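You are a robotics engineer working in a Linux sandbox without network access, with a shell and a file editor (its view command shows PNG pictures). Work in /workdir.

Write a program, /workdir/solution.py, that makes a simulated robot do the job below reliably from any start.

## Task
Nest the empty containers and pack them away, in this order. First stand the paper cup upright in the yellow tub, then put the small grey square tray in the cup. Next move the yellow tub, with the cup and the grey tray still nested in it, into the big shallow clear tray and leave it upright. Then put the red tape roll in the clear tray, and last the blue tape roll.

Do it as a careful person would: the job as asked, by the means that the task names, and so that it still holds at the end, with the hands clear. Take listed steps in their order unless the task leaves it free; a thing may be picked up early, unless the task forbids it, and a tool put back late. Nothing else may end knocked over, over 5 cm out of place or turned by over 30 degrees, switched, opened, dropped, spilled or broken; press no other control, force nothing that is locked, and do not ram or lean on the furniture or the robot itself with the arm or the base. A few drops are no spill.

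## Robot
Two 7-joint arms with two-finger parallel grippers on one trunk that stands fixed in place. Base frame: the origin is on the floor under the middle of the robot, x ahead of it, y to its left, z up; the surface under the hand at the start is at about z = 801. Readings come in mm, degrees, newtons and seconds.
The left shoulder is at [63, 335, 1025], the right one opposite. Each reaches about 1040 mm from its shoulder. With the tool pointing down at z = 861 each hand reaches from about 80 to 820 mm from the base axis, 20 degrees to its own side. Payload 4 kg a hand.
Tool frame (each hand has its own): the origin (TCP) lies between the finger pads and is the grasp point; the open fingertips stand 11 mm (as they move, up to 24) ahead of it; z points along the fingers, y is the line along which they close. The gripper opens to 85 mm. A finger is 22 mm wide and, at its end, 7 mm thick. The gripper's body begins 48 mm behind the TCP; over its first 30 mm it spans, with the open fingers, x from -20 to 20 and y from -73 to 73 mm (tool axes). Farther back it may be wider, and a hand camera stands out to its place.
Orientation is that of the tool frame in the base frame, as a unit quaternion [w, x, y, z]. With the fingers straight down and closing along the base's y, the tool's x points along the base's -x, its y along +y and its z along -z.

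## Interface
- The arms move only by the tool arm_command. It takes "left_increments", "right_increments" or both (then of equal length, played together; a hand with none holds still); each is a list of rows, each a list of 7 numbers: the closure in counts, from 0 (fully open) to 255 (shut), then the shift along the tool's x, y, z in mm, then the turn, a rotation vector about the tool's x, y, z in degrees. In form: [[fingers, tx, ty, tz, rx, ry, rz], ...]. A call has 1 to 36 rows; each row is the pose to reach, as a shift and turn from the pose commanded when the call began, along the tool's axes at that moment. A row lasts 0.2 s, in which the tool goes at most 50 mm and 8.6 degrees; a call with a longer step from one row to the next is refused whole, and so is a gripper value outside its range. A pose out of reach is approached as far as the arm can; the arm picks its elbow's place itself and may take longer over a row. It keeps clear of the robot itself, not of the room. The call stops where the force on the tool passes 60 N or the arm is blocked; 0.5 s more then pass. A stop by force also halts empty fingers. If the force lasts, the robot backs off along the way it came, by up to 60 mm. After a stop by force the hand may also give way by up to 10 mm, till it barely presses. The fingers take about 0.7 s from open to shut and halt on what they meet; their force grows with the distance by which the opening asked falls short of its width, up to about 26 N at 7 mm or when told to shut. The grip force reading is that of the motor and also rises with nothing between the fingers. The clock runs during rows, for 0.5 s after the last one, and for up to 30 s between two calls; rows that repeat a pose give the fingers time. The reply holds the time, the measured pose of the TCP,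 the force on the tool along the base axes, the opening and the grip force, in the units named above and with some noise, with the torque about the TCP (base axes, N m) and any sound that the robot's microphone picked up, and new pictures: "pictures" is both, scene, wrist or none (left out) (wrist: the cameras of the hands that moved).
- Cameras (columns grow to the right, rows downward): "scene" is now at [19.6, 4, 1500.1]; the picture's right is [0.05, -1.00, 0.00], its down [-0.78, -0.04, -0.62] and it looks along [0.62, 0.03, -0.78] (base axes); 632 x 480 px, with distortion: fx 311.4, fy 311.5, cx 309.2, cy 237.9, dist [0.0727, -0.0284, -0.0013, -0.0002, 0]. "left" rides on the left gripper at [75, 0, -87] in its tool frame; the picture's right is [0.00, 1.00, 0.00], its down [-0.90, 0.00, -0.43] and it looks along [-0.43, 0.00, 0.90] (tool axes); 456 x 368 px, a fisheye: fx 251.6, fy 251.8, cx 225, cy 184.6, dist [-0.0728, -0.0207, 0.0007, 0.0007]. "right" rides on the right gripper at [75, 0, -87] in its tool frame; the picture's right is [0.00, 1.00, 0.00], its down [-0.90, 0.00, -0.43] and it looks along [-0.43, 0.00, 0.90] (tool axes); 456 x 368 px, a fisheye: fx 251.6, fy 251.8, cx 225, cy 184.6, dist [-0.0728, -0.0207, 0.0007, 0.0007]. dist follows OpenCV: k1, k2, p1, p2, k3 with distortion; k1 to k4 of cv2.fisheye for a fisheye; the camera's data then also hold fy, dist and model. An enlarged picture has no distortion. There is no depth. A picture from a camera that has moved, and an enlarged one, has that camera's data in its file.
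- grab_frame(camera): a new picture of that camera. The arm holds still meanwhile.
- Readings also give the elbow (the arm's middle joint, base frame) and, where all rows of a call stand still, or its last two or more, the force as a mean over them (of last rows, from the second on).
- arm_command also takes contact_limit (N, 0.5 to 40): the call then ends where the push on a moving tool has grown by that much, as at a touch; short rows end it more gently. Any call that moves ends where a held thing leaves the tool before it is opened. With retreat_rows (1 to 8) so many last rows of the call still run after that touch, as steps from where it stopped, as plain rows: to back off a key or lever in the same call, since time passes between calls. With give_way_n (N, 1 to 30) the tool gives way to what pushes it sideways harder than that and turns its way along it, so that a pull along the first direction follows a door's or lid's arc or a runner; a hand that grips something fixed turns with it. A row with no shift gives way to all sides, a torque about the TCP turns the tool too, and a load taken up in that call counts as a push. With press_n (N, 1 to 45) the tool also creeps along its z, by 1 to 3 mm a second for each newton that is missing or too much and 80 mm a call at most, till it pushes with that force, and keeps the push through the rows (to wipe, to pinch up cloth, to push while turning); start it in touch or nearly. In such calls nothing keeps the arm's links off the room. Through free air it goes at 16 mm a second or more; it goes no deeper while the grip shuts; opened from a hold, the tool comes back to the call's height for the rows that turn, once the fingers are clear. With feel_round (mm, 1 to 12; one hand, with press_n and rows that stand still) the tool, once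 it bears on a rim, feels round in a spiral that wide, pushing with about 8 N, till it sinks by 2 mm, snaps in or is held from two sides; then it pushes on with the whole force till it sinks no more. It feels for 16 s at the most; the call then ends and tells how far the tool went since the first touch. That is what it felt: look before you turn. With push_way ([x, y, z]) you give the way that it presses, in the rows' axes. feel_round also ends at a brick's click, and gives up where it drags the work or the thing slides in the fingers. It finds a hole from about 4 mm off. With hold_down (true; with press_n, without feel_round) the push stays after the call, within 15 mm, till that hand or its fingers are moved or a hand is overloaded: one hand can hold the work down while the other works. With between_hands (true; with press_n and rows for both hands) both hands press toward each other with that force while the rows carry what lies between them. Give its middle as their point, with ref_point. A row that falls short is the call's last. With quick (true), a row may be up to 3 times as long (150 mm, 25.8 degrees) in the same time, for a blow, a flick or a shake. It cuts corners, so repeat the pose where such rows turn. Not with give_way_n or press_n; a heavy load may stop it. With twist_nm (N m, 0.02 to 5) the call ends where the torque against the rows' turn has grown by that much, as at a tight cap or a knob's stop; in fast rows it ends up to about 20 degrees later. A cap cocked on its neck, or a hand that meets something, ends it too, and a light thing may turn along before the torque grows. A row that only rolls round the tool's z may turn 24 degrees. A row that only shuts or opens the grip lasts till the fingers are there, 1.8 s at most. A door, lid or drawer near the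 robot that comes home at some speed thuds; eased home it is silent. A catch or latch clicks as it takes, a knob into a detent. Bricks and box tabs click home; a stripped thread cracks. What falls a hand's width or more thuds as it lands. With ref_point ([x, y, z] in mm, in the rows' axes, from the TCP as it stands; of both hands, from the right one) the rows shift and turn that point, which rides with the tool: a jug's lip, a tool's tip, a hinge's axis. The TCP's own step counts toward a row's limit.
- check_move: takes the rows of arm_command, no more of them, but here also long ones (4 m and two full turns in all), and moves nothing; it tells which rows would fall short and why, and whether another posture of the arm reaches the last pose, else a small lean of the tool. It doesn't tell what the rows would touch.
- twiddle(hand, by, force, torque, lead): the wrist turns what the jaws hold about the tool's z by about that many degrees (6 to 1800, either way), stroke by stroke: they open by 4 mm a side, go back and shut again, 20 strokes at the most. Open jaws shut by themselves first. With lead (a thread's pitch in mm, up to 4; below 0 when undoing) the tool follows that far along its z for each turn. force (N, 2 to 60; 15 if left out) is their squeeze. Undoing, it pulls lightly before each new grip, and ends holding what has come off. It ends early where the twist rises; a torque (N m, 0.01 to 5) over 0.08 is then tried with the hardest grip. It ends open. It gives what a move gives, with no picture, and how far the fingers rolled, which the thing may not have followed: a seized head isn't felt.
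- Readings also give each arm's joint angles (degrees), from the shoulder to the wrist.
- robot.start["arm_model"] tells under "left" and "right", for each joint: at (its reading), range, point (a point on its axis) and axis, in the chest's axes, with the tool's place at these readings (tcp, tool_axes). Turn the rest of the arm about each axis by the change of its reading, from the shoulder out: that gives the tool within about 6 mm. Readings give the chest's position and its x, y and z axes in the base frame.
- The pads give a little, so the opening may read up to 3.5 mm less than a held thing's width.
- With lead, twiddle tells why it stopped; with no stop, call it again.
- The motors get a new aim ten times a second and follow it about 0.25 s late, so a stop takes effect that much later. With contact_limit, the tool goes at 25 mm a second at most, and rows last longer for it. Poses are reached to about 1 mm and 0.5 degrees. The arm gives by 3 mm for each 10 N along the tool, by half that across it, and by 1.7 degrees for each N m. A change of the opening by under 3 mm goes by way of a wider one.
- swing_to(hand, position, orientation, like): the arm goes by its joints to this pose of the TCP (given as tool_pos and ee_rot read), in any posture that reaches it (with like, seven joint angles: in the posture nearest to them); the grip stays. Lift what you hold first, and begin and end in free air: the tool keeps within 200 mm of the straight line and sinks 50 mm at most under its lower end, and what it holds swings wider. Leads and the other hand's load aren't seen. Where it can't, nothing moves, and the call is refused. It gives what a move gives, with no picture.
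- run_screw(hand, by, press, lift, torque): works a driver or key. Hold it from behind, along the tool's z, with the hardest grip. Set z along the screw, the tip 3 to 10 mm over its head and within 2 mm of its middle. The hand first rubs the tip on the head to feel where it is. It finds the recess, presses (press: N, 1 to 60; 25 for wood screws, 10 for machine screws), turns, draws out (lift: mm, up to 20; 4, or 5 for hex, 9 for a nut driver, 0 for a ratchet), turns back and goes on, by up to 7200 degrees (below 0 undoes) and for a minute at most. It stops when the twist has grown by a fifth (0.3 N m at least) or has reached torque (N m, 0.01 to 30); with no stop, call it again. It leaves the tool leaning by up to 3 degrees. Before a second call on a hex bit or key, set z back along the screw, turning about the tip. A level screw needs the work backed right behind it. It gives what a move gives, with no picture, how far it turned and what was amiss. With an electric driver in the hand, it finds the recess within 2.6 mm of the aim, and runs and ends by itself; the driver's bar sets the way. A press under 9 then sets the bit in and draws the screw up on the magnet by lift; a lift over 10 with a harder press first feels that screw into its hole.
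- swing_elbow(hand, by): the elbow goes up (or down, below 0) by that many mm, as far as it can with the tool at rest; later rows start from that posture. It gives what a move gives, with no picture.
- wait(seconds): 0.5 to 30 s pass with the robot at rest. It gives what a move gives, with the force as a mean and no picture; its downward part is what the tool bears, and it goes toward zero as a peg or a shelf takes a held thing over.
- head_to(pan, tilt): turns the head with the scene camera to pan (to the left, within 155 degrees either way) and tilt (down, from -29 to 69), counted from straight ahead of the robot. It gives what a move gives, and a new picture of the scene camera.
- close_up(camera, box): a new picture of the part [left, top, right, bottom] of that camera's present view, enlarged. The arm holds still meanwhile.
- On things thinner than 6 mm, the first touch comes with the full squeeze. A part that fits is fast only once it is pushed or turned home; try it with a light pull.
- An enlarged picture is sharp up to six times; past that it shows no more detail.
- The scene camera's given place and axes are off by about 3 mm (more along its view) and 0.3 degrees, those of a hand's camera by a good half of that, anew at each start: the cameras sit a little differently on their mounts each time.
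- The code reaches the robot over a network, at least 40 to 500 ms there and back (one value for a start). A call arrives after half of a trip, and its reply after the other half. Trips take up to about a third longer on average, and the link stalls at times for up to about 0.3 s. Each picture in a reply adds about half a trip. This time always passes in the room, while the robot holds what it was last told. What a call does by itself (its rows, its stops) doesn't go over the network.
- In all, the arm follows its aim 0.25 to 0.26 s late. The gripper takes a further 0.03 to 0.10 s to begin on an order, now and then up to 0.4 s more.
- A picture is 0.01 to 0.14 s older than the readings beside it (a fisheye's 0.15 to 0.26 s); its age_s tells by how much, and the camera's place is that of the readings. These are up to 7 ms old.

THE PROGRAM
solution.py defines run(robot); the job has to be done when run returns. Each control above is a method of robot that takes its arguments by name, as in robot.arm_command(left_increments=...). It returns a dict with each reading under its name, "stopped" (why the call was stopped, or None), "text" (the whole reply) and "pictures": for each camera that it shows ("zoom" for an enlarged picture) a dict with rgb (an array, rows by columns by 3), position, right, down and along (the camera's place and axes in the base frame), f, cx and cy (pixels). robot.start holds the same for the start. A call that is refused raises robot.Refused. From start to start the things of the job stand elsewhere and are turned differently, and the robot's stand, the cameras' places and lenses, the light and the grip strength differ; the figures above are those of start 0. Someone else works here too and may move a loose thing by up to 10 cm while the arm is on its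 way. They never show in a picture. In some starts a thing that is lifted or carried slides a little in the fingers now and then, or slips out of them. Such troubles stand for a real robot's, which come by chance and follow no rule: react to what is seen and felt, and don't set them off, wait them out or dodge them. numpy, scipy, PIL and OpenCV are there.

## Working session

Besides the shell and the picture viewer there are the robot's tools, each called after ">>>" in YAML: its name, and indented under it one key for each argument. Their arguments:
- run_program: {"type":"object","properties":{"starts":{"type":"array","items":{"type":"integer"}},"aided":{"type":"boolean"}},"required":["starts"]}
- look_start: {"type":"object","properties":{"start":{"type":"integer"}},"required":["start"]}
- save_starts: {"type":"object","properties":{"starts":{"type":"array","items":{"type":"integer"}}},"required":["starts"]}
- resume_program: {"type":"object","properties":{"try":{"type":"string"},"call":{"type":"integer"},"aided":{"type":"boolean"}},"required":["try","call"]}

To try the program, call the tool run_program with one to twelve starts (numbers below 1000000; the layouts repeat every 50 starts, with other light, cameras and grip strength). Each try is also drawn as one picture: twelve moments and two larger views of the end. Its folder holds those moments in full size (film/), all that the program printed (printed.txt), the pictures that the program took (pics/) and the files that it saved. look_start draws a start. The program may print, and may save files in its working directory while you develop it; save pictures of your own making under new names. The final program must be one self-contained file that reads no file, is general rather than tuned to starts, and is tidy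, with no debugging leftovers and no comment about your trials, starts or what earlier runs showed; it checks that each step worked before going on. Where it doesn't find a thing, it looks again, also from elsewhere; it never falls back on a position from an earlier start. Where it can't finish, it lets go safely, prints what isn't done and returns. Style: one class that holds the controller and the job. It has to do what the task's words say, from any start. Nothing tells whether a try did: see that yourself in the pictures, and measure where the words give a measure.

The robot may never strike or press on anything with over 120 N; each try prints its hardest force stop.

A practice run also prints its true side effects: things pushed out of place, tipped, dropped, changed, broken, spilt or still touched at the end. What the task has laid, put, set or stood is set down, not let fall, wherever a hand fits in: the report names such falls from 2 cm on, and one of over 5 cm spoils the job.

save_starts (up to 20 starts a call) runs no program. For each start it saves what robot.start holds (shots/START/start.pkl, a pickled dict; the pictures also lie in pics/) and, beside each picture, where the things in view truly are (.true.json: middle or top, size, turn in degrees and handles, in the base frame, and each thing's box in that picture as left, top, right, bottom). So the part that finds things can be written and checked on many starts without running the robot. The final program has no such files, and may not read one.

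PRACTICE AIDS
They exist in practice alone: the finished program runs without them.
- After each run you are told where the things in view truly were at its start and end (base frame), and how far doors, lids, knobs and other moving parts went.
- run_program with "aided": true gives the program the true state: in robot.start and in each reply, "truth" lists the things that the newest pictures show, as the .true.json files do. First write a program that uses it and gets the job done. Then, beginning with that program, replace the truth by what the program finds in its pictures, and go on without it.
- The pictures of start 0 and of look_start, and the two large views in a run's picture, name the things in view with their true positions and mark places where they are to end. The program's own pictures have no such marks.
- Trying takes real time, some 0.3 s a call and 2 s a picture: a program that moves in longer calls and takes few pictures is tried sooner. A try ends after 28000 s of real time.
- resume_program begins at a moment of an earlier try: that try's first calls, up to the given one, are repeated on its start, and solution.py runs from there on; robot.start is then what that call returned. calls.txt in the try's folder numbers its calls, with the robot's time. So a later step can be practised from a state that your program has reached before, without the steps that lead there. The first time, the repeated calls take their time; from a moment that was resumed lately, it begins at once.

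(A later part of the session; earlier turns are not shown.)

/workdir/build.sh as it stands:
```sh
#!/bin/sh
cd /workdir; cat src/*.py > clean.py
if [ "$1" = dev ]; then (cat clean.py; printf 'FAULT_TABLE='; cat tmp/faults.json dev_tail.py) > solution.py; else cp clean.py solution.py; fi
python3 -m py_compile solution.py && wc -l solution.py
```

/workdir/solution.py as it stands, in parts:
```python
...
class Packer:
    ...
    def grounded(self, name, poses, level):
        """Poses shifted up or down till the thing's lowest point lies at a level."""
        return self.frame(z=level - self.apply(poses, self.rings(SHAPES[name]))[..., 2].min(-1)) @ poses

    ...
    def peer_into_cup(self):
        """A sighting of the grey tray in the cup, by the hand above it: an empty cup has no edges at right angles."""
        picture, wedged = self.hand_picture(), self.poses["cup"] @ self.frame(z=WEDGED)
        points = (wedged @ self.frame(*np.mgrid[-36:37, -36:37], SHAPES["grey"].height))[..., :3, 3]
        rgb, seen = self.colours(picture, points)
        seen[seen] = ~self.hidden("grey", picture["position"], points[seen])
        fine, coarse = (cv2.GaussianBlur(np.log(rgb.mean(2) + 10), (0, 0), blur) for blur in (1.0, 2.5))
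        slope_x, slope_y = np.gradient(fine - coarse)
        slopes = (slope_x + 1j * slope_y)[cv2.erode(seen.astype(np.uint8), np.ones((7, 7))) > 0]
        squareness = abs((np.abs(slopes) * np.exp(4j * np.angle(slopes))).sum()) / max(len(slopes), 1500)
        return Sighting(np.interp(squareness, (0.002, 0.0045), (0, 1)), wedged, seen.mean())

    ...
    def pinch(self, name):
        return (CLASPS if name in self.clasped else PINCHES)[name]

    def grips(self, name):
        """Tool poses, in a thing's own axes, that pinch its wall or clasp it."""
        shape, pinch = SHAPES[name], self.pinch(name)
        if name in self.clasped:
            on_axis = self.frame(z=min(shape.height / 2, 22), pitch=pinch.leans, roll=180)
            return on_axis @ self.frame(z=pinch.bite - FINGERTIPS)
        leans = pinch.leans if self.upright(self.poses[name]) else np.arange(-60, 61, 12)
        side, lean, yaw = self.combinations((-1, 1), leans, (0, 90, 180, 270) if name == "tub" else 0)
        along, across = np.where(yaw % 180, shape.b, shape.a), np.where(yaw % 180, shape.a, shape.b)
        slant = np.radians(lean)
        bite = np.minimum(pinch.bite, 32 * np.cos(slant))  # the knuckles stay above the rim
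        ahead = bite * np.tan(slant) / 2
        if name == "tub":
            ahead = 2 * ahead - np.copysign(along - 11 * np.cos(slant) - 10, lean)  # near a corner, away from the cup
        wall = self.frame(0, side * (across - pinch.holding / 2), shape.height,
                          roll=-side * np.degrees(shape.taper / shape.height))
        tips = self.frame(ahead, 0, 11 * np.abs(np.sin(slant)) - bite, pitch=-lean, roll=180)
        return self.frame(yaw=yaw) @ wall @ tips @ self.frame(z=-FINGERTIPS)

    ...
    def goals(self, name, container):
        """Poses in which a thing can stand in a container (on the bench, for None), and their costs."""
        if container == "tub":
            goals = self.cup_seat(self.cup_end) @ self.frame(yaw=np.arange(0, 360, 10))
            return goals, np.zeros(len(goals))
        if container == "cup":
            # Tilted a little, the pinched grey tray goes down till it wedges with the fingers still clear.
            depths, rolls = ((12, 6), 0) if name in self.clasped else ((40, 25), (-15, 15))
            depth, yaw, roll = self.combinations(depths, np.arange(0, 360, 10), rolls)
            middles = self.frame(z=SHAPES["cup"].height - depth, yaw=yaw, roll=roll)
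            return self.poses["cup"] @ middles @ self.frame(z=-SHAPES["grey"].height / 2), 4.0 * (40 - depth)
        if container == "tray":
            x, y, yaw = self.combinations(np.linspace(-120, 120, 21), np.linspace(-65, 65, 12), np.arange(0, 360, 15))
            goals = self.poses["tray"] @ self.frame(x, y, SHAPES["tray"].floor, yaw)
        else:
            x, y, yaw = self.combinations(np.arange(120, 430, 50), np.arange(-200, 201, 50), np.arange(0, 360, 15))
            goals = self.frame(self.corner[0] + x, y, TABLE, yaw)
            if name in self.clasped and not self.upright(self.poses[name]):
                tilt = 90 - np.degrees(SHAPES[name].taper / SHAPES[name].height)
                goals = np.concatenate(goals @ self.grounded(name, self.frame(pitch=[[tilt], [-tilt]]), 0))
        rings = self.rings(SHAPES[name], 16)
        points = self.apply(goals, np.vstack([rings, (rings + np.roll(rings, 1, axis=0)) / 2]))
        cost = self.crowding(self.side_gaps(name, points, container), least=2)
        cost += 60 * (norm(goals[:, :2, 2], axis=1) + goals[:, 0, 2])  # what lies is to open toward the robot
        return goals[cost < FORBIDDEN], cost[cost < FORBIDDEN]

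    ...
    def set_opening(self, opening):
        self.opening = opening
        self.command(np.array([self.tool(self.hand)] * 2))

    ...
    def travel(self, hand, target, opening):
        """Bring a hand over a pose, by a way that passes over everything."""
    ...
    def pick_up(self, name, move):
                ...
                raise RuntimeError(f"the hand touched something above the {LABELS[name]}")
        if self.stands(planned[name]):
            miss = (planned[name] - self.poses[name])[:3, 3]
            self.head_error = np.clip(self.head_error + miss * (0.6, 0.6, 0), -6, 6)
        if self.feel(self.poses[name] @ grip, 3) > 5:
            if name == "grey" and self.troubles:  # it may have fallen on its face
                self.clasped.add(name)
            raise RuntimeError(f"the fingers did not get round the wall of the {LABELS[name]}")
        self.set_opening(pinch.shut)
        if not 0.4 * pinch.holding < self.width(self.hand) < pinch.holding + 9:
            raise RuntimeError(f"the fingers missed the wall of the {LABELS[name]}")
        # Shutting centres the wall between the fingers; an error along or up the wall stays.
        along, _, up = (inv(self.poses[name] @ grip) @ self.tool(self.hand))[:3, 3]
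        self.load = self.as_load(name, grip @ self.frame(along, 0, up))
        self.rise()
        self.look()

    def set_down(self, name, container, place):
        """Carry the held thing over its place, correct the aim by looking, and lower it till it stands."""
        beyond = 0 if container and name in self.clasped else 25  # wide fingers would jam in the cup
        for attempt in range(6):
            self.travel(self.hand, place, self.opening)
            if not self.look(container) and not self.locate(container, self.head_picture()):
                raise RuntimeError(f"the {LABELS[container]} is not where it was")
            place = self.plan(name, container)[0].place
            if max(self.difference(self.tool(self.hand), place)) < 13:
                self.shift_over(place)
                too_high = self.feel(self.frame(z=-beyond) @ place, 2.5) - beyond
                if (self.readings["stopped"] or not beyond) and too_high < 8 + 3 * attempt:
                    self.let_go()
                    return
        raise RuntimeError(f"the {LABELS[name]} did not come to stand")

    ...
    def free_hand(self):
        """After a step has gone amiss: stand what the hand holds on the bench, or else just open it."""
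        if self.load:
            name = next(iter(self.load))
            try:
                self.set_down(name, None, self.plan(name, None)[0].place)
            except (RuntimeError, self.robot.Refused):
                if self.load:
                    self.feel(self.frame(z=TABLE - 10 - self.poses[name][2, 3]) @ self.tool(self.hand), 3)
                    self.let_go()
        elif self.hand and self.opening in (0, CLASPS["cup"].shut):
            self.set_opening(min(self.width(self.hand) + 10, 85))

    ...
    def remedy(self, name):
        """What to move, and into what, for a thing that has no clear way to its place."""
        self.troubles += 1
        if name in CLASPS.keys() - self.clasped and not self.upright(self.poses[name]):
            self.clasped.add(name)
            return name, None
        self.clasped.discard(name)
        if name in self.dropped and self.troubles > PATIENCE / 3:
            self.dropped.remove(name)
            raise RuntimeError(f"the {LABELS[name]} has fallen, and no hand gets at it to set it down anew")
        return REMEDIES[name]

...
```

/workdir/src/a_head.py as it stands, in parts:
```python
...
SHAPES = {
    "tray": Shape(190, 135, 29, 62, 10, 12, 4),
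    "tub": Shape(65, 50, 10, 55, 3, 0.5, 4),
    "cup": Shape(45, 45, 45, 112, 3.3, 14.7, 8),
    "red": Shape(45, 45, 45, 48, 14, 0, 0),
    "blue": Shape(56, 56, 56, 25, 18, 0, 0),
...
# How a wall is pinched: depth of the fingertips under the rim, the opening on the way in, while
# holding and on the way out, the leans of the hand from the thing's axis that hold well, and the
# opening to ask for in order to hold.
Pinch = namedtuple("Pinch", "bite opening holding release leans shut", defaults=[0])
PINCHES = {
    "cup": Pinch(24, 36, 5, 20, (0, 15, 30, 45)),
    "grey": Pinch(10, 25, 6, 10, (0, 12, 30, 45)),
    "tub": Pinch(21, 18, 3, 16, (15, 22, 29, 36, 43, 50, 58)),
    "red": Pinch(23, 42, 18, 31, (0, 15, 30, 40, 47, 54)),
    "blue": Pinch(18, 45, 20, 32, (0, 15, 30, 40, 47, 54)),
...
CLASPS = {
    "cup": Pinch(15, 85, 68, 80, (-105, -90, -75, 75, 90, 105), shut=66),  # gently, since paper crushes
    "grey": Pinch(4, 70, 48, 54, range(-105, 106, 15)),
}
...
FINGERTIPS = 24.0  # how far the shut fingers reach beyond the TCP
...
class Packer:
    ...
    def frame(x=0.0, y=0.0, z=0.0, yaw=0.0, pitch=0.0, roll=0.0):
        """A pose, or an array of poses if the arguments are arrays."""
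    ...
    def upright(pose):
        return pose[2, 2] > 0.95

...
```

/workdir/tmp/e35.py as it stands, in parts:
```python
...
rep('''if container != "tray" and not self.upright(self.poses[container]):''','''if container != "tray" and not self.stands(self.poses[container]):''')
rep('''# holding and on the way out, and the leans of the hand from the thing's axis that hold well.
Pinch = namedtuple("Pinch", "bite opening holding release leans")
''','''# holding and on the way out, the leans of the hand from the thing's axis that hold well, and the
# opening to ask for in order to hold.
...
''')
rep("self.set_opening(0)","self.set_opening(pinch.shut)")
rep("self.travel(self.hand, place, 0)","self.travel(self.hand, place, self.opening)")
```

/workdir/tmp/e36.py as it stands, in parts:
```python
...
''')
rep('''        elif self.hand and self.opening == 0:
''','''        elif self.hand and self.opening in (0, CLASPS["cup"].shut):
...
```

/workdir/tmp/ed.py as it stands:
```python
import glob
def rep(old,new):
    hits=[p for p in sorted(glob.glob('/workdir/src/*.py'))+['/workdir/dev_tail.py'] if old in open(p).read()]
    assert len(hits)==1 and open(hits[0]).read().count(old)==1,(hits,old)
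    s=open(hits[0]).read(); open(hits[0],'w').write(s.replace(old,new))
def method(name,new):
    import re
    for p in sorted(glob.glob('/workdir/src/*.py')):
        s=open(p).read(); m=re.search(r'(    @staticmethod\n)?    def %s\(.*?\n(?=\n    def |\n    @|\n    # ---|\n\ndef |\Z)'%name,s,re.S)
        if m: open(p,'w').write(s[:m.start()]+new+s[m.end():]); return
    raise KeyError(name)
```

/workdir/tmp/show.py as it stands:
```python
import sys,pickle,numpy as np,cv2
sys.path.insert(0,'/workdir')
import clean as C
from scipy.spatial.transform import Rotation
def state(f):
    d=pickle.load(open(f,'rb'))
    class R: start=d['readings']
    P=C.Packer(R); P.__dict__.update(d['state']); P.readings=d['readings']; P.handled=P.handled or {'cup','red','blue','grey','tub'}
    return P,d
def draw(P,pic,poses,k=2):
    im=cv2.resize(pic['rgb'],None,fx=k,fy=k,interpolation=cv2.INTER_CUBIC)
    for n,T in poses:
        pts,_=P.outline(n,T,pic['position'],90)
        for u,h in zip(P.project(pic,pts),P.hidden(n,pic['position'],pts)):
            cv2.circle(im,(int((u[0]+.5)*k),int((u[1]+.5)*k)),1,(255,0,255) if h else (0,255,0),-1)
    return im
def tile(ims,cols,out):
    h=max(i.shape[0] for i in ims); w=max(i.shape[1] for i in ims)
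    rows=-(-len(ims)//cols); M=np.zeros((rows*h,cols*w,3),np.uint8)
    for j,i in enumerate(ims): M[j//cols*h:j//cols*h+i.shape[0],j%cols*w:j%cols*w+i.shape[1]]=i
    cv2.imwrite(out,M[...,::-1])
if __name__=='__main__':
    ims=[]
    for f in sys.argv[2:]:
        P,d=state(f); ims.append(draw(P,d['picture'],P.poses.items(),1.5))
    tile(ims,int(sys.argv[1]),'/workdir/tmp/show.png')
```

>>> run_program:
  starts: [301,304,308,310,311,312,313,314,315,316]
  aided: true

```text
start 301: the program ran to its end; ended at 939 s after 596 calls; force stops 0; side effects: cup tipped; picture: runs/024_start301/film.png
truly, at the start (base frame, mm): paper cup middle [538.0, -162.0, 858.0], turned 27.0 degrees; count tub top [588.0, 69.0, 805.0], turned 14.0 degrees; bracket tray middle [462.0, 63.0, 809.0], turned -41.0 degrees; yellow parts tub middle [588.0, 69.0, 829.0], turned 14.0 degrees; tub tray top [986.0, -238.0, 805.0], turned 108.0 degrees; tape roll middle [684.0, 381.0, 825.0], turned -18.0 degrees; clear top tray middle [986.0, -238.0, 832.0], turned 108.0 degrees; masking tape middle [550.0, -355.0, 814.0], turned -22.0 degrees
truly, at the end (base frame, mm): paper cup middle [442.0, 199.0, 838.0], turned -93.0 degrees; count tub top [588.0, 69.0, 805.0], turned 14.0 degrees; bracket tray middle [462.0, 63.0, 809.0], turned -41.0 degrees; yellow parts tub middle [588.0, 69.0, 829.0], turned 14.0 degrees; tub tray top [986.0, -238.0, 805.0], turned 108.0 degrees; tape roll middle [684.0, 381.0, 825.0], turned -18.0 degrees; clear top tray middle [986.0, -238.0, 832.0], turned 108.0 degrees; masking tape middle [550.0, -355.0, 814.0], turned -22.0 degrees
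Looking again: the paper cup slipped out of the fingers.
Looking again: the paper cup slipped out of the fingers.
Looking again: the paper cup slipped out of the fingers.
Looking again: the paper cup is not where it was.
Looking again: the paper cup slipped out of the fingers.
Looking again: the paper cup slipped out of the fingers.
Looking again: the paper cup slipped out of the fingers.
Looking again: the paper cup slipped out of the fingers.
Looking again: the paper cup slipped out of the fingers.
Looking again: the paper cup slipped out of the fingers.
Looking again: the paper cup slipped out of the fingers.
Looking again: the paper cup is not where it was.
Looking again: the paper cup slipped out of the fingers.
Looking again: the paper cup slipped out of the fingers.
Looking again: the paper cup slipped out of the fingers.
Looking again: the paper cup slipped out of the fingers.
Looking again: the paper cup is not where it was.
Looking again: the paper cup slipped out of the fingers.
Not done: the paper cup has not been stood in the yellow tub.
Not done: the grey tray has not been stood in the paper cup.
Not done: the yellow tub has not been stood in the clear tray.
Not done: the red tape roll has not been stood in the clear tray.
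Not done: the blue tape roll has not been stood in the clear tray.
cup>None:r37 LAID CUP>None:l75 CUP>None:l75 CUP>None:l90 CUP>None:l90 CUP>None:l90 CUP>None:l90 CUP>None:l90 CUP>None:l90 CUP>None:l90 CUP>None:l90 CUP>None:l90 CUP>None:l75 CUP>None:l90 CUP>None:l90 CUP>None:l90 CUP>None:l90 CUP>None:l75 CUP>None:l90 | corner [ 373.8 -420. ] room 160 j5 29.9

start 304: the program ran to its end; ended at 533 s after 351 calls; force stops 0; side effects: none; picture: runs/024_start304/film.png
truly, at the start (base frame, mm): paper cup middle [481.0, -162.0, 858.0], turned 22.0 degrees; count tub top [507.0, -27.0, 805.0], turned -2.0 degrees; bracket tray middle [593.0, 172.0, 809.0], turned 43.0 degrees; yellow parts tub middle [507.0, -27.0, 829.0], turned -2.0 degrees; tub tray top [860.0, -158.0, 805.0], turned -114.0 degrees; tape roll middle [711.0, 301.0, 825.0], turned -82.0 degrees; clear top tray middle [860.0, -158.0, 832.0], turned -114.0 degrees; masking tape middle [425.0, -307.0, 814.0], turned 77.0 degrees
truly, at the end (base frame, mm): paper cup middle [863.0, -242.0, 866.0], turned 46.0 degrees; count tub top [846.0, -242.0, 809.0], turned 7.0 degrees; bracket tray middle [862.0, -241.0, 873.0], turned 117.0 degrees; yellow parts tub middle [846.0, -242.0, 833.0], turned 7.0 degrees; tub tray top [860.0, -158.0, 805.0], turned -114.0 degrees; tape roll middle [949.0, -91.0, 829.0], turned -108.0 degrees; clear top tray middle [860.0, -158.0, 832.0], turned -114.0 degrees; masking tape middle [831.0, -103.0, 818.0], turned 115.0 degrees
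Looking again: the paper cup slipped out of the fingers.
Looking again: the yellow tub slipped out of the fingers.
Looking again: the yellow tub slipped out of the fingers.
Looking again: the blue tape roll slipped out of the fingers.
cup>None:r37 cup>tub:r17 grey>cup:l12 tub>tray:r29 cup>None:r37 cup>tub:l17 tub>tray:r29 tub>tray:r22 red>tray:r47 blue>tray:l40 blue>tray:l40 | corner [ 339.1 -430. ] room 133 j5 64.7

start 308: the program ran to its end; ended at 735 s after 414 calls; force stops 0; side effects: cup tipped; picture: runs/024_start308/film.png
truly, at the start (base frame, mm): paper cup middle [416.0, -127.0, 858.0], turned -104.0 degrees; count tub top [597.0, -45.0, 805.0], turned 168.0 degrees; bracket tray middle [383.0, 1.0, 809.0], turned -94.0 degrees; yellow parts tub middle [597.0, -45.0, 829.0], turned 168.0 degrees; tub tray top [915.0, -209.0, 805.0], turned -165.0 degrees; tape roll middle [767.0, 174.0, 825.0], turned 7.0 degrees; clear top tray middle [915.0, -209.0, 832.0], turned -165.0 degrees; masking tape middle [466.0, -417.0, 814.0], turned 9.0 degrees
truly, at the end (base frame, mm): paper cup middle [516.0, 154.0, 839.0], turned 137.0 degrees; count tub top [597.0, -45.0, 805.0], turned 168.0 degrees; bracket tray middle [383.0, 1.0, 809.0], turned -94.0 degrees; yellow parts tub middle [597.0, -45.0, 829.0], turned 168.0 degrees; tub tray top [915.0, -209.0, 805.0], turned -165.0 degrees; tape roll middle [767.0, 174.0, 825.0], turned 7.0 degrees; clear top tray middle [915.0, -209.0, 832.0], turned -165.0 degrees; masking tape middle [466.0, -417.0, 814.0], turned 9.0 degrees
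Looking again: the paper cup is not where it was.
Looking again: the paper cup is not where it was.
Looking again: the paper cup is not where it was.
Looking again: the paper cup is not where it was.
Looking again: the paper cup is not where it was.
Looking again: the paper cup is not where it was.
Looking again: the paper cup is not where it was.
Looking again: the paper cup is not where it was.
Looking again: the paper cup is not where it was.
Looking again: the paper cup is not where it was.
Looking again: the paper cup is not where it was.
Looking again: the paper cup is not where it was.
Looking again: the paper cup is not where it was.
Looking again: the paper cup is not where it was.
Looking again: the paper cup is not where it was.
Looking again: the paper cup is not where it was.
Looking again: the paper cup is not where it was.
Looking again: the paper cup is not where it was.
Not done: the paper cup has not been stood in the yellow tub.
Not done: the grey tray has not been stood in the paper cup.
Not done: the yellow tub has not been stood in the clear tray.
Not done: the red tape roll has not been stood in the clear tray.
Not done: the blue tape roll has not been stood in the clear tray.
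cup>None:r37 LAID CUP>None:l90 CUP>None:l90 CUP>None:l90 CUP>None:l90 CUP>None:l90 CUP>None:l90 CUP>None:l90 CUP>None:l90 CUP>None:l90 CUP>None:l90 CUP>None:l90 CUP>None:l90 CUP>None:l90 CUP>None:l90 CUP>None:l90 CUP>None:l90 CUP>None:l90 CUP>None:l90 | corner [ 332.6 -464. ] room 119 j5 23.4

start 310: the program ran to its end; ended at 354 s after 211 calls; force stops 0; side effects: none; picture: runs/024_start310/film.png
truly, at the start (base frame, mm): paper cup middle [402.0, -252.0, 858.0], turned 67.0 degrees; count tub top [414.0, -41.0, 805.0], turned 103.0 degrees; bracket tray middle [407.0, 137.0, 809.0], turned 9.0 degrees; yellow parts tub middle [414.0, -41.0, 829.0], turned 103.0 degrees; tub tray top [978.0, -143.0, 805.0], turned -125.0 degrees; tape roll middle [712.0, 179.0, 825.0], turned -11.0 degrees; clear top tray middle [978.0, -143.0, 832.0], turned -125.0 degrees; masking tape middle [542.0, -328.0, 814.0], turned 101.0 degrees
truly, at the end (base frame, mm): paper cup middle [1013.0, -62.0, 866.0], turned 92.0 degrees; count tub top [1016.0, -80.0, 809.0], turned 99.0 degrees; bracket tray middle [1013.0, -62.0, 870.0], turned -88.0 degrees; yellow parts tub middle [1016.0, -80.0, 833.0], turned 99.0 degrees; tub tray top [978.0, -143.0, 805.0], turned -125.0 degrees; tape roll middle [961.0, -260.0, 829.0], turned -38.0 degrees; clear top tray middle [978.0, -143.0, 832.0], turned -125.0 degrees; masking tape middle [894.0, -171.0, 818.0], turned 104.0 degrees
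cup>tub:r8 grey>cup:l12 tub>None:r29 tub>tray:r58 red>tray:r47 blue>tray:r30 | corner [ 343.4 -480. ] room 128 j5 100.5

start 311: the program ran to its end; ended at 274 s after 174 calls; force stops 0; side effects: none; picture: runs/024_start311/film.png
truly, at the start (base frame, mm): paper cup middle [548.0, -111.0, 858.0], turned 174.0 degrees; count tub top [404.0, -70.0, 805.0], turned 110.0 degrees; bracket tray middle [552.0, 46.0, 809.0], turned -12.0 degrees; yellow parts tub middle [404.0, -70.0, 829.0], turned 110.0 degrees; tub tray top [757.0, -132.0, 805.0], turned 93.0 degrees; tape roll middle [784.0, 248.0, 825.0], turned -89.0 degrees; clear top tray middle [757.0, -132.0, 832.0], turned 93.0 degrees; masking tape middle [455.0, -350.0, 814.0], turned -101.0 degrees
truly, at the end (base frame, mm): paper cup middle [801.0, -58.0, 866.0], turned -157.0 degrees; count tub top [785.0, -49.0, 809.0], turned 137.0 degrees; bracket tray middle [801.0, -59.0, 871.0], turned -79.0 degrees; yellow parts tub middle [785.0, -49.0, 833.0], turned 137.0 degrees; tub tray top [757.0, -132.0, 805.0], turned 93.0 degrees; tape roll middle [693.0, -133.0, 829.0], turned -95.0 degrees; clear top tray middle [757.0, -132.0, 832.0], turned 93.0 degrees; masking tape middle [803.0, -225.0, 818.0], turned -71.0 degrees
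cup>tub:r17 grey>cup:r12 tub>tray:l22 red>tray:l30 blue>tray:r15 | corner [ 339.1 -420. ] room 127 j5 7.2

start 312: the program ran to its end; ended at 314 s after 173 calls; force stops 0; side effects: none; picture: runs/024_start312/film.png
truly, at the start (base frame, mm): paper cup middle [468.0, -373.0, 858.0], turned -10.0 degrees; count tub top [547.0, -144.0, 805.0], turned 116.0 degrees; bracket tray middle [473.0, 67.0, 809.0], turned -150.0 degrees; yellow parts tub middle [547.0, -144.0, 829.0], turned 116.0 degrees; tub tray top [934.0, -141.0, 805.0], turned 120.0 degrees; tape roll middle [704.0, 369.0, 825.0], turned 81.0 degrees; clear top tray middle [934.0, -141.0, 832.0], turned 120.0 degrees; masking tape middle [627.0, -349.0, 814.0], turned 144.0 degrees
truly, at the end (base frame, mm): paper cup middle [954.0, -240.0, 866.0], turned 17.0 degrees; bracket tray middle [953.0, -240.0, 870.0], turned -137.0 degrees; yellow parts tub middle [941.0, -234.0, 833.0], turned 105.0 degrees; tub tray top [934.0, -141.0, 805.0], turned 120.0 degrees; tape roll middle [933.0, -6.0, 829.0], turned 53.0 degrees; clear top tray middle [934.0, -141.0, 832.0], turned 120.0 degrees; masking tape middle [868.0, -109.0, 818.0], turned 174.0 degrees
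cup>tub:r17 grey>cup:r12 tub>tray:r36 red>tray:r54 blue>tray:r30 | corner [ 376. -424.] room 86 j5 33.7

start 313: the program ran to its end; ended at 365 s after 234 calls; force stops 0; side effects: none; picture: runs/024_start313/film.png
truly, at the start (base frame, mm): paper cup middle [396.0, -263.0, 858.0], turned -38.0 degrees; count tub top [411.0, 32.0, 805.0], turned 179.0 degrees; bracket tray middle [566.0, 114.0, 809.0], turned 109.0 degrees; yellow parts tub middle [411.0, 32.0, 829.0], turned 179.0 degrees; tub tray top [973.0, -93.0, 805.0], turned 56.0 degrees; tape roll middle [707.0, 304.0, 825.0], turned 74.0 degrees; clear top tray middle [973.0, -93.0, 832.0], turned 56.0 degrees; masking tape middle [596.0, -306.0, 814.0], turned -89.0 degrees
truly, at the end (base frame, mm): paper cup middle [984.0, -27.0, 866.0], turned -64.0 degrees; count tub top [985.0, -44.0, 809.0], turned 102.0 degrees; bracket tray middle [984.0, -27.0, 873.0], turned -68.0 degrees; yellow parts tub middle [985.0, -44.0, 833.0], turned 102.0 degrees; tub tray top [973.0, -93.0, 805.0], turned 56.0 degrees; tape roll middle [975.0, -209.0, 829.0], turned 39.0 degrees; clear top tray middle [973.0, -93.0, 832.0], turned 56.0 degrees; masking tape middle [855.0, -158.0, 818.0], turned -69.0 degrees
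Looking again: the paper cup is not where it was.
cup>tub:l17 cup>tub:r17 grey>cup:l12 tub>None:r22 tub>tray:r50 red>tray:r47 blue>tray:l47 | corner [ 341.3 -370. ] room 91 j5 23.4

start 314: the program ran to its end; ended at 313 s after 179 calls; force stops 0; side effects: none; picture: runs/024_start314/film.png
truly, at the start (base frame, mm): paper cup middle [402.0, -37.0, 858.0], turned -90.0 degrees; count tub top [415.0, 162.0, 805.0], turned -90.0 degrees; bracket tray middle [433.0, 354.0, 809.0], turned -29.0 degrees; yellow parts tub middle [415.0, 162.0, 829.0], turned -90.0 degrees; tub tray top [801.0, -193.0, 805.0], turned 8.0 degrees; tape roll middle [797.0, 276.0, 825.0], turned 49.0 degrees; clear top tray middle [801.0, -193.0, 832.0], turned 8.0 degrees; masking tape middle [483.0, -289.0, 814.0], turned -66.0 degrees
truly, at the end (base frame, mm): paper cup middle [885.0, -219.0, 866.0], turned -138.0 degrees; count tub top [868.0, -222.0, 809.0], turned -172.0 degrees; bracket tray middle [884.0, -219.0, 870.0], turned -138.0 degrees; yellow parts tub middle [868.0, -222.0, 833.0], turned -172.0 degrees; tub tray top [801.0, -193.0, 805.0], turned 8.0 degrees; tape roll middle [744.0, -135.0, 829.0], turned 15.0 degrees; clear top tray middle [801.0, -193.0, 832.0], turned 8.0 degrees; masking tape middle [701.0, -260.0, 818.0], turned -66.0 degrees
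cup>tub:l8 grey>cup:l12 tub>tray:r22 red>tray:l30 blue>tray:r15 | corner [ 287. -368.] room 78 j5 27.6

start 315: the program ran to its end; ended at 271 s after 173 calls; force stops 0; side effects: none; picture: runs/024_start315/film.png
truly, at the start (base frame, mm): paper cup middle [407.0, -158.0, 858.0], turned -10.0 degrees; count tub top [392.0, 45.0, 805.0], turned 85.0 degrees; bracket tray middle [444.0, 338.0, 809.0], turned 79.0 degrees; yellow parts tub middle [392.0, 45.0, 829.0], turned 85.0 degrees; tub tray top [880.0, -134.0, 805.0], turned -156.0 degrees; tape roll middle [755.0, 301.0, 825.0], turned 5.0 degrees; clear top tray middle [880.0, -134.0, 832.0], turned -156.0 degrees; masking tape middle [401.0, -326.0, 814.0], turned -130.0 degrees; long spacer block middle [514.0, -486.0, 825.0], turned -90.0 degrees
truly, at the end (base frame, mm): paper cup middle [950.0, -159.0, 866.0], turned -42.0 degrees; count tub top [937.0, -166.0, 809.0], turned 24.0 degrees; bracket tray middle [951.0, -159.0, 871.0], turned 35.0 degrees; yellow parts tub middle [937.0, -166.0, 833.0], turned 24.0 degrees; tape roll middle [820.0, -90.0, 829.0], turned -21.0 degrees; clear top tray middle [880.0, -134.0, 832.0], turned -156.0 degrees; masking tape middle [805.0, -228.0, 818.0], turned -66.0 degrees; short stop block middle [635.0, 688.0, 980.0], turned -110.0 degrees
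cup>tub:r8 grey>cup:l12 tub>tray:r29 red>tray:l40 blue>tray:r15 | corner [ 284.8 -418. ] room 99 j5 54.0

start 316: the program ran to its end; ended at 306 s after 199 calls; force stops 0; side effects: none; picture: runs/024_start316/film.png
truly, at the start (base frame, mm): paper cup middle [571.0, -169.0, 858.0], turned 19.0 degrees; count tub top [498.0, 36.0, 805.0], turned 71.0 degrees; bracket tray middle [464.0, 212.0, 809.0], turned 119.0 degrees; yellow parts tub middle [498.0, 36.0, 829.0], turned 71.0 degrees; tub tray top [811.0, -203.0, 805.0], turned -91.0 degrees; tape roll middle [636.0, 328.0, 825.0], turned -166.0 degrees; clear top tray middle [811.0, -203.0, 832.0], turned -91.0 degrees; masking tape middle [418.0, -193.0, 814.0], turned 70.0 degrees
truly, at the end (base frame, mm): paper cup middle [824.0, -311.0, 866.0], turned -40.0 degrees; count tub top [804.0, -310.0, 809.0], turned -1.0 degrees; bracket tray middle [824.0, -311.0, 870.0], turned 115.0 degrees; yellow parts tub middle [804.0, -310.0, 833.0], turned -1.0 degrees; tub tray top [811.0, -203.0, 805.0], turned -91.0 degrees; tape roll middle [864.0, -96.0, 829.0], turned 159.0 degrees; clear top tray middle [811.0, -203.0, 832.0], turned -91.0 degrees; masking tape middle [770.0, -178.0, 818.0], turned 83.0 degrees
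Looking again: the red tape roll slipped out of the fingers.
cup>tub:r17 grey>cup:l12 tub>tray:r15 red>tray:r40 red>tray:r40 blue>tray:r15 | corner [ 336.9 -416. ] room 128 j5 29.6
```

```bash
cd /workdir && grep -B6 'slipped' runs/024_start301/log.txt | sed -E 's/ +/ /g; s/q\[[^]]*\] stray [0-9]+ room [0-9]+//' | cut -c1-170 | sed -n '1,7p;17,31p'; echo; grep -B5 'not where' runs/024_start308/log.txt | grep -E 'cup' | cut -c1-130 | head -12; echo; awk '/PLAN/{p=$0} /^  #/{match($0,/q\[[^]]*\]/); s=substr($0,RSTART+2,RLENGTH-3); split(s,a," "); if (a[5]>75||a[5]<-75) print substr(p,1,30), $0}' runs/024_start310/log.txt | sed -E 's/ +/ /g; s/F\[[^]]*\]//' | cut -c1-150 | head
```

```text
 see#54 left cup q0.63 ok [755.7 156.6 837.9] ERR [-0.3 -0.4 -1.1] yaw 0.0 tilt 83/82
 #55 arm_com left n1 cl [761.2 167.2 860.8] w85.2 F[0.0, -0.2, -0.8]  t94.8 
 #56 arm_com left n1 cl4 [761.4 168.1 861. ] w85.2 F[-0.5, 0.3, -1.0]  t95.5 
 #57 arm_com left n10 cl3 [780.1 175.8 841.7] w85.2 F[-0.3, 0.4, -0.5]  t98.1 
 #58 arm_com left n2 cl [780.8 175.7 841.7] w66.9 F[1.2, -0.4, 1.0]  t99.3 
 #59 arm_com left n2 cl [780.7 175.9 841. ] w66.9 F[0.0, 0.1, 0.4]  t100.1 stopped in row 1 (left hand): the held thing left the tool; the commanded pose is now the measu
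!! Looking again: the paper cup slipped out of the fingers.
 load#123 cup q0.89 before [437. 200.3 870.3] ERR [-2. 0.3 -2.7] yaw 0.0 tilt 83/84 after [436.6 200.3 869.3] ERR [-2.4 0.3 -3.7] yaw 0.0 tilt 83/84
 see#123 left tub q1.00 ok [588.8 67.9 828.5] ERR [ 0.8 -1.1 -0.5] yaw 0.1 tilt 0/0
 see#123 left grey q0.59 NO [452.7 53. 809. ] ERR [ -9.3 -10. 0. ] yaw -1.4 tilt 0/0
PLAN#123 cup->None left cost 6 lean 90 pick [473.6 200. 875.4] place [475.3 199.5 844. ] 0.1s
 #124 arm_com left n1 cl [475.2 199.9 876. ] w66.8 F[0.2, -0.4, -0.1]  t201.5 
 #125 arm_com left n19 cl2.5 [475.9 198.6 838.2] w66.4 F[0.1, 0.5, -0.4]  t204.8 stopped in row 14 (left hand): the held thing left the tool; the commanded pose is now th
!! Looking again: the paper cup slipped out of the fingers.
--
 load#174 cup q0.89 before [436.7 200.2 870. ] ERR [-1.3 0.2 -2. ] yaw 0.0 tilt 83/84 after [436.1 200.2 868.6] ERR [-1.9 0.2 -3.4] yaw 0.0 tilt 83/84
 see#174 left tub q1.00 ok [588.9 67.7 828.5] ERR [ 0.9 -1.3 -0.5] yaw 0.0 tilt 0/0
 see#174 left grey q0.59 NO [452.5 52.8 809. ] ERR [ -9.5 -10.2 0. ] yaw -1.5 tilt 0/0
PLAN#174 cup->None left cost 7 lean 91 pick [473.2 200.3 875.8] place [475.4 199.7 845.1] 0.1s
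 #175 arm_com left n1 cl [475.5 199.2 875.6] w66.6 F[0.6, 1.0, -0.6]  t288.3 
 #176 arm_com left n19 cl2.5 [475.4 199.8 839.7] w66.6 F[0.8, 0.8, 0.0]  t291.7 stopped in row 14 (left hand): the held thing left the tool; the commanded pose is now the
!! Looking again: the paper cup slipped out of the fingers.

  see#55 left cup q0.86 ok [516.5 155.7 838.7] ERR [ 0.5  1.7 -0.3] yaw 0.0 tilt 82/82
  see#59 left cup q0.63 ok [528.3 159.  875.5] ERR [12.3  5.  36.5] yaw 0.0 tilt 39/82
!! Looking again: the paper cup is not where it was.
  see#75 left cup q0.87 ok [516.6 155.5 838.2] ERR [ 0.6  1.5 -0.8] yaw 0.0 tilt 83/82
  see#79 left cup q0.63 ok [527.9 158.  874.4] ERR [11.9  4.  35.4] yaw 0.0 tilt 39/82
!! Looking again: the paper cup is not where it was.
  see#95 left cup q0.87 ok [516.6 155.5 838.6] ERR [ 0.6  1.5 -0.4] yaw 0.0 tilt 82/82
  see#99 left cup q0.64 ok [528.3 160.7 877. ] ERR [12.3  6.7 38. ] yaw 0.0 tilt 36/82
!! Looking again: the paper cup is not where it was.
  see#115 left cup q0.87 ok [516.2 155.6 838.5] ERR [ 0.2  1.6 -0.5] yaw 0.0 tilt 82/82
  see#119 left cup q0.66 ok [528.3 159.3 875.5] ERR [12.3  5.3 36.5] yaw 0.0 tilt 39/82
!! Looking again: the paper cup is not where it was.

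PLAN#77 tub->None right cost 1 #87 arm_com right n12 cl3 [ 399.4 -108.5 860.5] w18.1  q[ 40 20 -5 137 100 16 -128] stray 15 room 306 t147.2 
PLAN#77 tub->None right cost 1 #88 arm_com right n2 cl [ 399.5 -108.6 860.6] w2.9  q[ 40 20 -5 137 100 16 -128] stray 14 room 306 t148.8 
```

```bash
cd /workdir/tmp && cat > e38.py <<'EOF'
from ed import *
import re
rep('''# holding and on the way out, the leans of the hand from the thing's axis that hold well, and the
# opening to ask for in order to hold.
Pinch = namedtuple("Pinch", "bite opening holding release leans shut", defaults=[0])
''','''# holding and on the way out, and the leans of the hand from the thing's axis that hold well.
Pinch = namedtuple("Pinch", "bite opening holding release leans")
''')
s=open('/workdir/src/a_head.py').read()
s=re.sub(r'# How a fallen thing whose.*?\n}\n','''# Where its wall cannot be pinched, the grey tray is clasped from outside; the bite counts from its middle.
CLASP = Pinch(4, 70, 48, 54, range(-105, 106, 15))
''',s,flags=re.S); open('/workdir/src/a_head.py','w').write(s)
rep("self.set_opening(pinch.shut)","self.set_opening(0)")
rep("self.travel(self.hand, place, self.opening)","self.travel(self.hand, place, 0)")
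rep('''self.opening in (0, CLASPS["cup"].shut)''','self.opening == 0')
rep("return (CLASPS if name in self.clasped else PINCHES)[name]","return CLASP if name in self.clasped else PINCHES[name]")
rep('''            on_axis = self.frame(z=min(shape.height / 2, 22), pitch=pinch.leans, roll=180)
            return on_axis @ self.frame(z=pinch.bite - FINGERTIPS)
''','''            return self.frame(z=shape.height / 2, pitch=pinch.leans, roll=180) @ self.frame(z=pinch.bite - FINGERTIPS)
''')
rep('''            if name in self.clasped and not self.upright(self.poses[name]):
                tilt = 90 - np.degrees(SHAPES[name].taper / SHAPES[name].height)
                goals = np.concatenate(goals @ self.grounded(name, self.frame(pitch=[[tilt], [-tilt]]), 0))
''','''            if name in self.clasped and not self.upright(self.poses[name]):  # only turned round, on its side
                goals = np.concatenate(goals @ self.grounded(name, self.frame(pitch=[[90], [-90]]), 0))
''')
rep('''if name in CLASPS.keys() - self.clasped and not self.upright''','''if name == "grey" and name not in self.clasped and not self.upright''')
rep("(0.002, 0.0045)","(0.003, 0.0055)")
EOF
python3 e38.py && cd .. && echo '{}' > tmp/faults.json && ./build.sh && grep -n -E 'CLASP|shut' solution.py && awk 'length>120' solution.py && cd tmp && python3 p6.py 0 8 grey
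```

```text
1157 solution.py
51:CLASP = Pinch(4, 70, 48, 54, range(-105, 106, 15))
75:FINGERTIPS = 24.0  # how far the shut fingers reach beyond the TCP
699:        return CLASP if name in self.clasped else PINCHES[name]
grey [627.  321.6] yaw -174: pinch l 166Traceback (most recent call last):
  File "/workdir/tmp/p6.py", line 16, in <module>
    try: m,c=P.plan(n,None)
             ~~~~~~^^^^^^^^
  File "/workdir/clean.py", line 870, in plan
    raise RuntimeError(f"no clear way to move the {LABELS[name]}")
RuntimeError: no clear way to move the grey tray

During handling of the above exception, another exception occurred:

Traceback (most recent call last):
  File "/workdir/tmp/p6.py", line 18, in <module>
    if n not in C.CLASPS: raise
                ^^^^^^^^
AttributeError: module 'clean' has no attribute 'CLASPS'. Did you mean: 'CLASP'?
```

>>> run_program:
  starts: [20,21,22,23,24,25,26,27,28,29]

```text
start 20: the program ran to its end; ended at 352 s after 196 calls; force stops 0; side effects: none; picture: runs/025_start20/film.png
truly, at the start (base frame, mm): paper cup middle [644.0, -194.0, 858.0], turned 172.0 degrees; count tub top [441.0, -106.0, 805.0], turned 89.0 degrees; bracket tray middle [645.0, 84.0, 809.0], turned 125.0 degrees; yellow parts tub middle [441.0, -106.0, 829.0], turned 89.0 degrees; tub tray top [925.0, -232.0, 805.0], turned 118.0 degrees; tape roll middle [848.0, 281.0, 825.0], turned 66.0 degrees; clear top tray middle [925.0, -232.0, 832.0], turned 118.0 degrees; masking tape middle [561.0, -380.0, 814.0], turned 159.0 degrees
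truly, at the end (base frame, mm): paper cup middle [938.0, -346.0, 866.0], turned -158.0 degrees; count tub top [932.0, -328.0, 809.0], turned 103.0 degrees; bracket tray middle [937.0, -346.0, 872.0], turned 174.0 degrees; yellow parts tub middle [932.0, -328.0, 833.0], turned 103.0 degrees; tub tray top [925.0, -232.0, 805.0], turned 118.0 degrees; tape roll middle [825.0, -178.0, 829.0], turned 37.0 degrees; clear top tray middle [925.0, -232.0, 832.0], turned 118.0 degrees; masking tape middle [946.0, -182.0, 818.0], turned 175.0 degrees
Looking again: the paper cup is not where it was.

start 21: the program ran to its end; ended at 375 s after 232 calls; force stops 0; side effects: none; picture: runs/025_start21/film.png
truly, at the start (base frame, mm): paper cup middle [622.0, -39.0, 858.0], turned -152.0 degrees; count tub top [472.0, -4.0, 805.0], turned -14.0 degrees; bracket tray middle [422.0, 193.0, 809.0], turned -89.0 degrees; yellow parts tub middle [472.0, -4.0, 829.0], turned -14.0 degrees; tub tray top [898.0, -67.0, 805.0], turned -91.0 degrees; tape roll middle [726.0, 412.0, 825.0], turned -105.0 degrees; clear top tray middle [898.0, -67.0, 832.0], turned -91.0 degrees; masking tape middle [563.0, -351.0, 814.0], turned 11.0 degrees
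truly, at the end (base frame, mm): paper cup middle [881.0, -139.0, 866.0], turned -158.0 degrees; count tub top [866.0, -138.0, 809.0], turned -1.0 degrees; bracket tray middle [880.0, -139.0, 873.0], turned -174.0 degrees; yellow parts tub middle [866.0, -138.0, 833.0], turned -1.0 degrees; tub tray top [898.0, -67.0, 805.0], turned -91.0 degrees; tape roll middle [943.0, 39.0, 829.0], turned -166.0 degrees; clear top tray middle [898.0, -67.0, 832.0], turned -91.0 degrees; masking tape middle [848.0, -17.0, 818.0], turned 66.0 degrees
Looking again: the yellow tub slipped out of the fingers.
Looking again: the red tape roll slipped out of the fingers.

start 22: the program ran to its end; ended at 328 s after 204 calls; force stops 0; side effects: none; picture: runs/025_start22/film.png
truly, at the start (base frame, mm): paper cup middle [436.0, -145.0, 858.0], turned -121.0 degrees; count tub top [561.0, 30.0, 805.0], turned 13.0 degrees; bracket tray middle [435.0, 78.0, 809.0], turned 105.0 degrees; yellow parts tub middle [561.0, 30.0, 829.0], turned 13.0 degrees; tub tray top [875.0, -228.0, 805.0], turned -19.0 degrees; tape roll middle [816.0, 363.0, 825.0], turned 140.0 degrees; clear top tray middle [875.0, -228.0, 832.0], turned -19.0 degrees; masking tape middle [406.0, -356.0, 814.0], turned 134.0 degrees
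truly, at the end (base frame, mm): paper cup middle [944.0, -241.0, 866.0], turned -127.0 degrees; count tub top [922.0, -238.0, 809.0], turned -4.0 degrees; bracket tray middle [944.0, -241.0, 873.0], turned 178.0 degrees; yellow parts tub middle [922.0, -238.0, 833.0], turned -4.0 degrees; tub tray top [875.0, -228.0, 805.0], turned -19.0 degrees; tape roll middle [806.0, -136.0, 829.0], turned 105.0 degrees; clear top tray middle [875.0, -228.0, 832.0], turned -19.0 degrees; masking tape middle [781.0, -250.0, 818.0], turned 173.0 degrees
Looking again: the blue tape roll slipped out of the fingers.

start 23: the program ran to its end; ended at 284 s after 191 calls; force stops 0; side effects: none; picture: runs/025_start23/film.png
truly, at the start (base frame, mm): paper cup middle [427.0, -163.0, 858.0], turned -126.0 degrees; count tub top [507.0, 17.0, 805.0], turned -108.0 degrees; bracket tray middle [438.0, 296.0, 809.0], turned -86.0 degrees; yellow parts tub middle [507.0, 17.0, 829.0], turned -108.0 degrees; tub tray top [928.0, -117.0, 805.0], turned -41.0 degrees; tape roll middle [671.0, 477.0, 825.0], turned -155.0 degrees; clear top tray middle [928.0, -117.0, 832.0], turned -41.0 degrees; masking tape middle [609.0, -164.0, 814.0], turned 92.0 degrees
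truly, at the end (base frame, mm): paper cup middle [955.0, -161.0, 866.0], turned -172.0 degrees; count tub top [939.0, -163.0, 809.0], turned -160.0 degrees; bracket tray middle [955.0, -161.0, 873.0], turned -133.0 degrees; yellow parts tub middle [939.0, -163.0, 833.0], turned -160.0 degrees; tub tray top [928.0, -117.0, 805.0], turned -41.0 degrees; tape roll middle [926.0, -30.0, 829.0], turned 169.0 degrees; clear top tray middle [928.0, -117.0, 832.0], turned -41.0 degrees; masking tape middle [810.0, -84.0, 818.0], turned 94.0 degrees
Looking again: the grey tray is not where it was.

start 24: the program ran to its end; ended at 401 s after 240 calls; force stops 0; side effects: none; picture: runs/025_start24/film.png
truly, at the start (base frame, mm): paper cup middle [386.0, -91.0, 858.0], turned 85.0 degrees; count tub top [467.0, 64.0, 805.0], turned 86.0 degrees; bracket tray middle [460.0, 182.0, 809.0], turned 132.0 degrees; yellow parts tub middle [467.0, 64.0, 829.0], turned 86.0 degrees; tub tray top [996.0, -94.0, 805.0], turned -95.0 degrees; tape roll middle [666.0, 306.0, 825.0], turned -140.0 degrees; clear top tray middle [996.0, -94.0, 832.0], turned -95.0 degrees; masking tape middle [441.0, -360.0, 814.0], turned -161.0 degrees; long spacer block middle [568.0, -486.0, 825.0], turned -90.0 degrees
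truly, at the end (base frame, mm): paper cup middle [1058.0, -142.0, 866.0], turned 89.0 degrees; count tub top [1052.0, -156.0, 809.0], turned 86.0 degrees; bracket tray middle [1058.0, -142.0, 873.0], turned 107.0 degrees; yellow parts tub middle [1052.0, -156.0, 833.0], turned 86.0 degrees; tub tray top [996.0, -94.0, 805.0], turned -95.0 degrees; tape roll middle [940.0, -32.0, 829.0], turned 171.0 degrees; clear top tray middle [996.0, -94.0, 832.0], turned -95.0 degrees; masking tape middle [939.0, -149.0, 818.0], turned -129.0 degrees

start 25: the program ran to its end; ended at 358 s after 252 calls; force stops 0; side effects: none; picture: runs/025_start25/film.png
truly, at the start (base frame, mm): paper cup middle [407.0, -11.0, 858.0], turned -23.0 degrees; count tub top [608.0, -62.0, 805.0], turned 67.0 degrees; bracket tray middle [412.0, 364.0, 809.0], turned -150.0 degrees; yellow parts tub middle [608.0, -62.0, 829.0], turned 67.0 degrees; tub tray top [963.0, -160.0, 805.0], turned 83.0 degrees; tape roll middle [890.0, 352.0, 825.0], turned 71.0 degrees; clear top tray middle [963.0, -160.0, 832.0], turned 83.0 degrees; masking tape middle [551.0, -218.0, 814.0], turned -179.0 degrees; long spacer block middle [619.0, -436.0, 825.0], turned -90.0 degrees
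truly, at the end (base frame, mm): paper cup middle [1018.0, -142.0, 866.0], turned -17.0 degrees; bracket tray middle [1018.0, -141.0, 873.0], turned -153.0 degrees; yellow parts tub middle [1013.0, -165.0, 833.0], turned 84.0 degrees; tub tray top [963.0, -160.0, 805.0], turned 83.0 degrees; tape roll middle [914.0, -44.0, 829.0], turned 48.0 degrees; clear top tray middle [963.0, -160.0, 832.0], turned 83.0 degrees; masking tape middle [899.0, -258.0, 818.0], turned 178.0 degrees
Looking again: the paper cup is not where it was.

start 26: the program ran to its end; ended at 332 s after 176 calls; force stops 0; side effects: none; picture: runs/025_start26/film.png
truly, at the start (base frame, mm): paper cup middle [444.0, -215.0, 858.0], turned 156.0 degrees; count tub top [636.0, -133.0, 805.0], turned -75.0 degrees; bracket tray middle [611.0, 382.0, 809.0], turned -58.0 degrees; yellow parts tub middle [636.0, -133.0, 829.0], turned -75.0 degrees; tub tray top [972.0, -182.0, 805.0], turned -105.0 degrees; tape roll middle [840.0, 312.0, 825.0], turned -121.0 degrees; clear top tray middle [972.0, -182.0, 832.0], turned -105.0 degrees; masking tape middle [607.0, -328.0, 814.0], turned -18.0 degrees
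truly, at the end (base frame, mm): paper cup middle [1012.0, -183.0, 866.0], turned 146.0 degrees; bracket tray middle [1012.0, -182.0, 873.0], turned -100.0 degrees; yellow parts tub middle [1012.0, -201.0, 833.0], turned -89.0 degrees; tub tray top [972.0, -182.0, 805.0], turned -105.0 degrees; tape roll middle [931.0, -83.0, 829.0], turned -136.0 degrees; clear top tray middle [972.0, -182.0, 832.0], turned -105.0 degrees; masking tape middle [895.0, -272.0, 818.0], turned -24.0 degrees

start 27: the program ran to its end; ended at 425 s after 269 calls; force stops 0; side effects: none; picture: runs/025_start27/film.png
truly, at the start (base frame, mm): paper cup middle [406.0, -107.0, 858.0], turned 15.0 degrees; count tub top [417.0, 72.0, 805.0], turned -74.0 degrees; bracket tray middle [399.0, 242.0, 809.0], turned 62.0 degrees; yellow parts tub middle [417.0, 72.0, 829.0], turned -74.0 degrees; tub tray top [934.0, -105.0, 805.0], turned -150.0 degrees; tape roll middle [795.0, 321.0, 825.0], turned 46.0 degrees; clear top tray middle [934.0, -105.0, 832.0], turned -150.0 degrees; masking tape middle [547.0, -338.0, 814.0], turned -59.0 degrees
truly, at the end (base frame, mm): paper cup middle [996.0, -58.0, 866.0], turned 33.0 degrees; count tub top [992.0, -79.0, 809.0], turned -90.0 degrees; bracket tray middle [996.0, -59.0, 873.0], turned -2.0 degrees; yellow parts tub middle [992.0, -79.0, 833.0], turned -90.0 degrees; tub tray top [934.0, -105.0, 805.0], turned -150.0 degrees; tape roll middle [839.0, -84.0, 829.0], turned 19.0 degrees; clear top tray middle [934.0, -105.0, 832.0], turned -150.0 degrees; masking tape middle [865.0, -205.0, 818.0], turned 15.0 degrees
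Looking again: the blue tape roll is not where it was.
Looking again: the blue tape roll slipped out of the fingers.
Looking again: the blue tape roll slipped out of the fingers.

start 28: the program ran to its end; ended at 290 s after 176 calls; force stops 0; side effects: none; picture: runs/025_start28/film.png
truly, at the start (base frame, mm): paper cup middle [426.0, -221.0, 858.0], turned 109.0 degrees; count tub top [511.0, -36.0, 805.0], turned 17.0 degrees; bracket tray middle [590.0, 347.0, 809.0], turned 76.0 degrees; yellow parts tub middle [511.0, -36.0, 829.0], turned 17.0 degrees; tub tray top [926.0, -222.0, 805.0], turned 70.0 degrees; tape roll middle [848.0, 360.0, 825.0], turned -125.0 degrees; clear top tray middle [926.0, -222.0, 832.0], turned 70.0 degrees; masking tape middle [548.0, -417.0, 814.0], turned 80.0 degrees
truly, at the end (base frame, mm): paper cup middle [872.0, -330.0, 866.0], turned 86.0 degrees; count tub top [858.0, -324.0, 809.0], turned -20.0 degrees; bracket tray middle [873.0, -330.0, 872.0], turned 61.0 degrees; yellow parts tub middle [858.0, -324.0, 833.0], turned -20.0 degrees; tub tray top [926.0, -222.0, 805.0], turned 70.0 degrees; tape roll middle [906.0, -91.0, 829.0], turned -147.0 degrees; clear top tray middle [926.0, -222.0, 832.0], turned 70.0 degrees; masking tape middle [909.0, -216.0, 818.0], turned 113.0 degrees

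start 29: the program ran to its end; ended at 286 s after 177 calls; force stops 0; side effects: none; picture: runs/025_start29/film.png
truly, at the start (base frame, mm): paper cup middle [449.0, -216.0, 858.0], turned -107.0 degrees; count tub top [473.0, 39.0, 805.0], turned -119.0 degrees; bracket tray middle [628.0, 180.0, 809.0], turned 128.0 degrees; yellow parts tub middle [473.0, 39.0, 829.0], turned -119.0 degrees; tub tray top [938.0, -105.0, 805.0], turned -119.0 degrees; tape roll middle [876.0, 408.0, 825.0], turned 108.0 degrees; clear top tray middle [938.0, -105.0, 832.0], turned -119.0 degrees; masking tape middle [586.0, -328.0, 814.0], turned 14.0 degrees
truly, at the end (base frame, mm): paper cup middle [957.0, -191.0, 866.0], turned -112.0 degrees; count tub top [935.0, -198.0, 809.0], turned -148.0 degrees; bracket tray middle [957.0, -191.0, 873.0], turned 160.0 degrees; yellow parts tub middle [935.0, -198.0, 833.0], turned -148.0 degrees; tub tray top [938.0, -105.0, 805.0], turned -119.0 degrees; tape roll middle [858.0, -117.0, 829.0], turned 74.0 degrees; clear top tray middle [938.0, -105.0, 832.0], turned -119.0 degrees; masking tape middle [943.0, 14.0, 818.0], turned 47.0 degrees
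```

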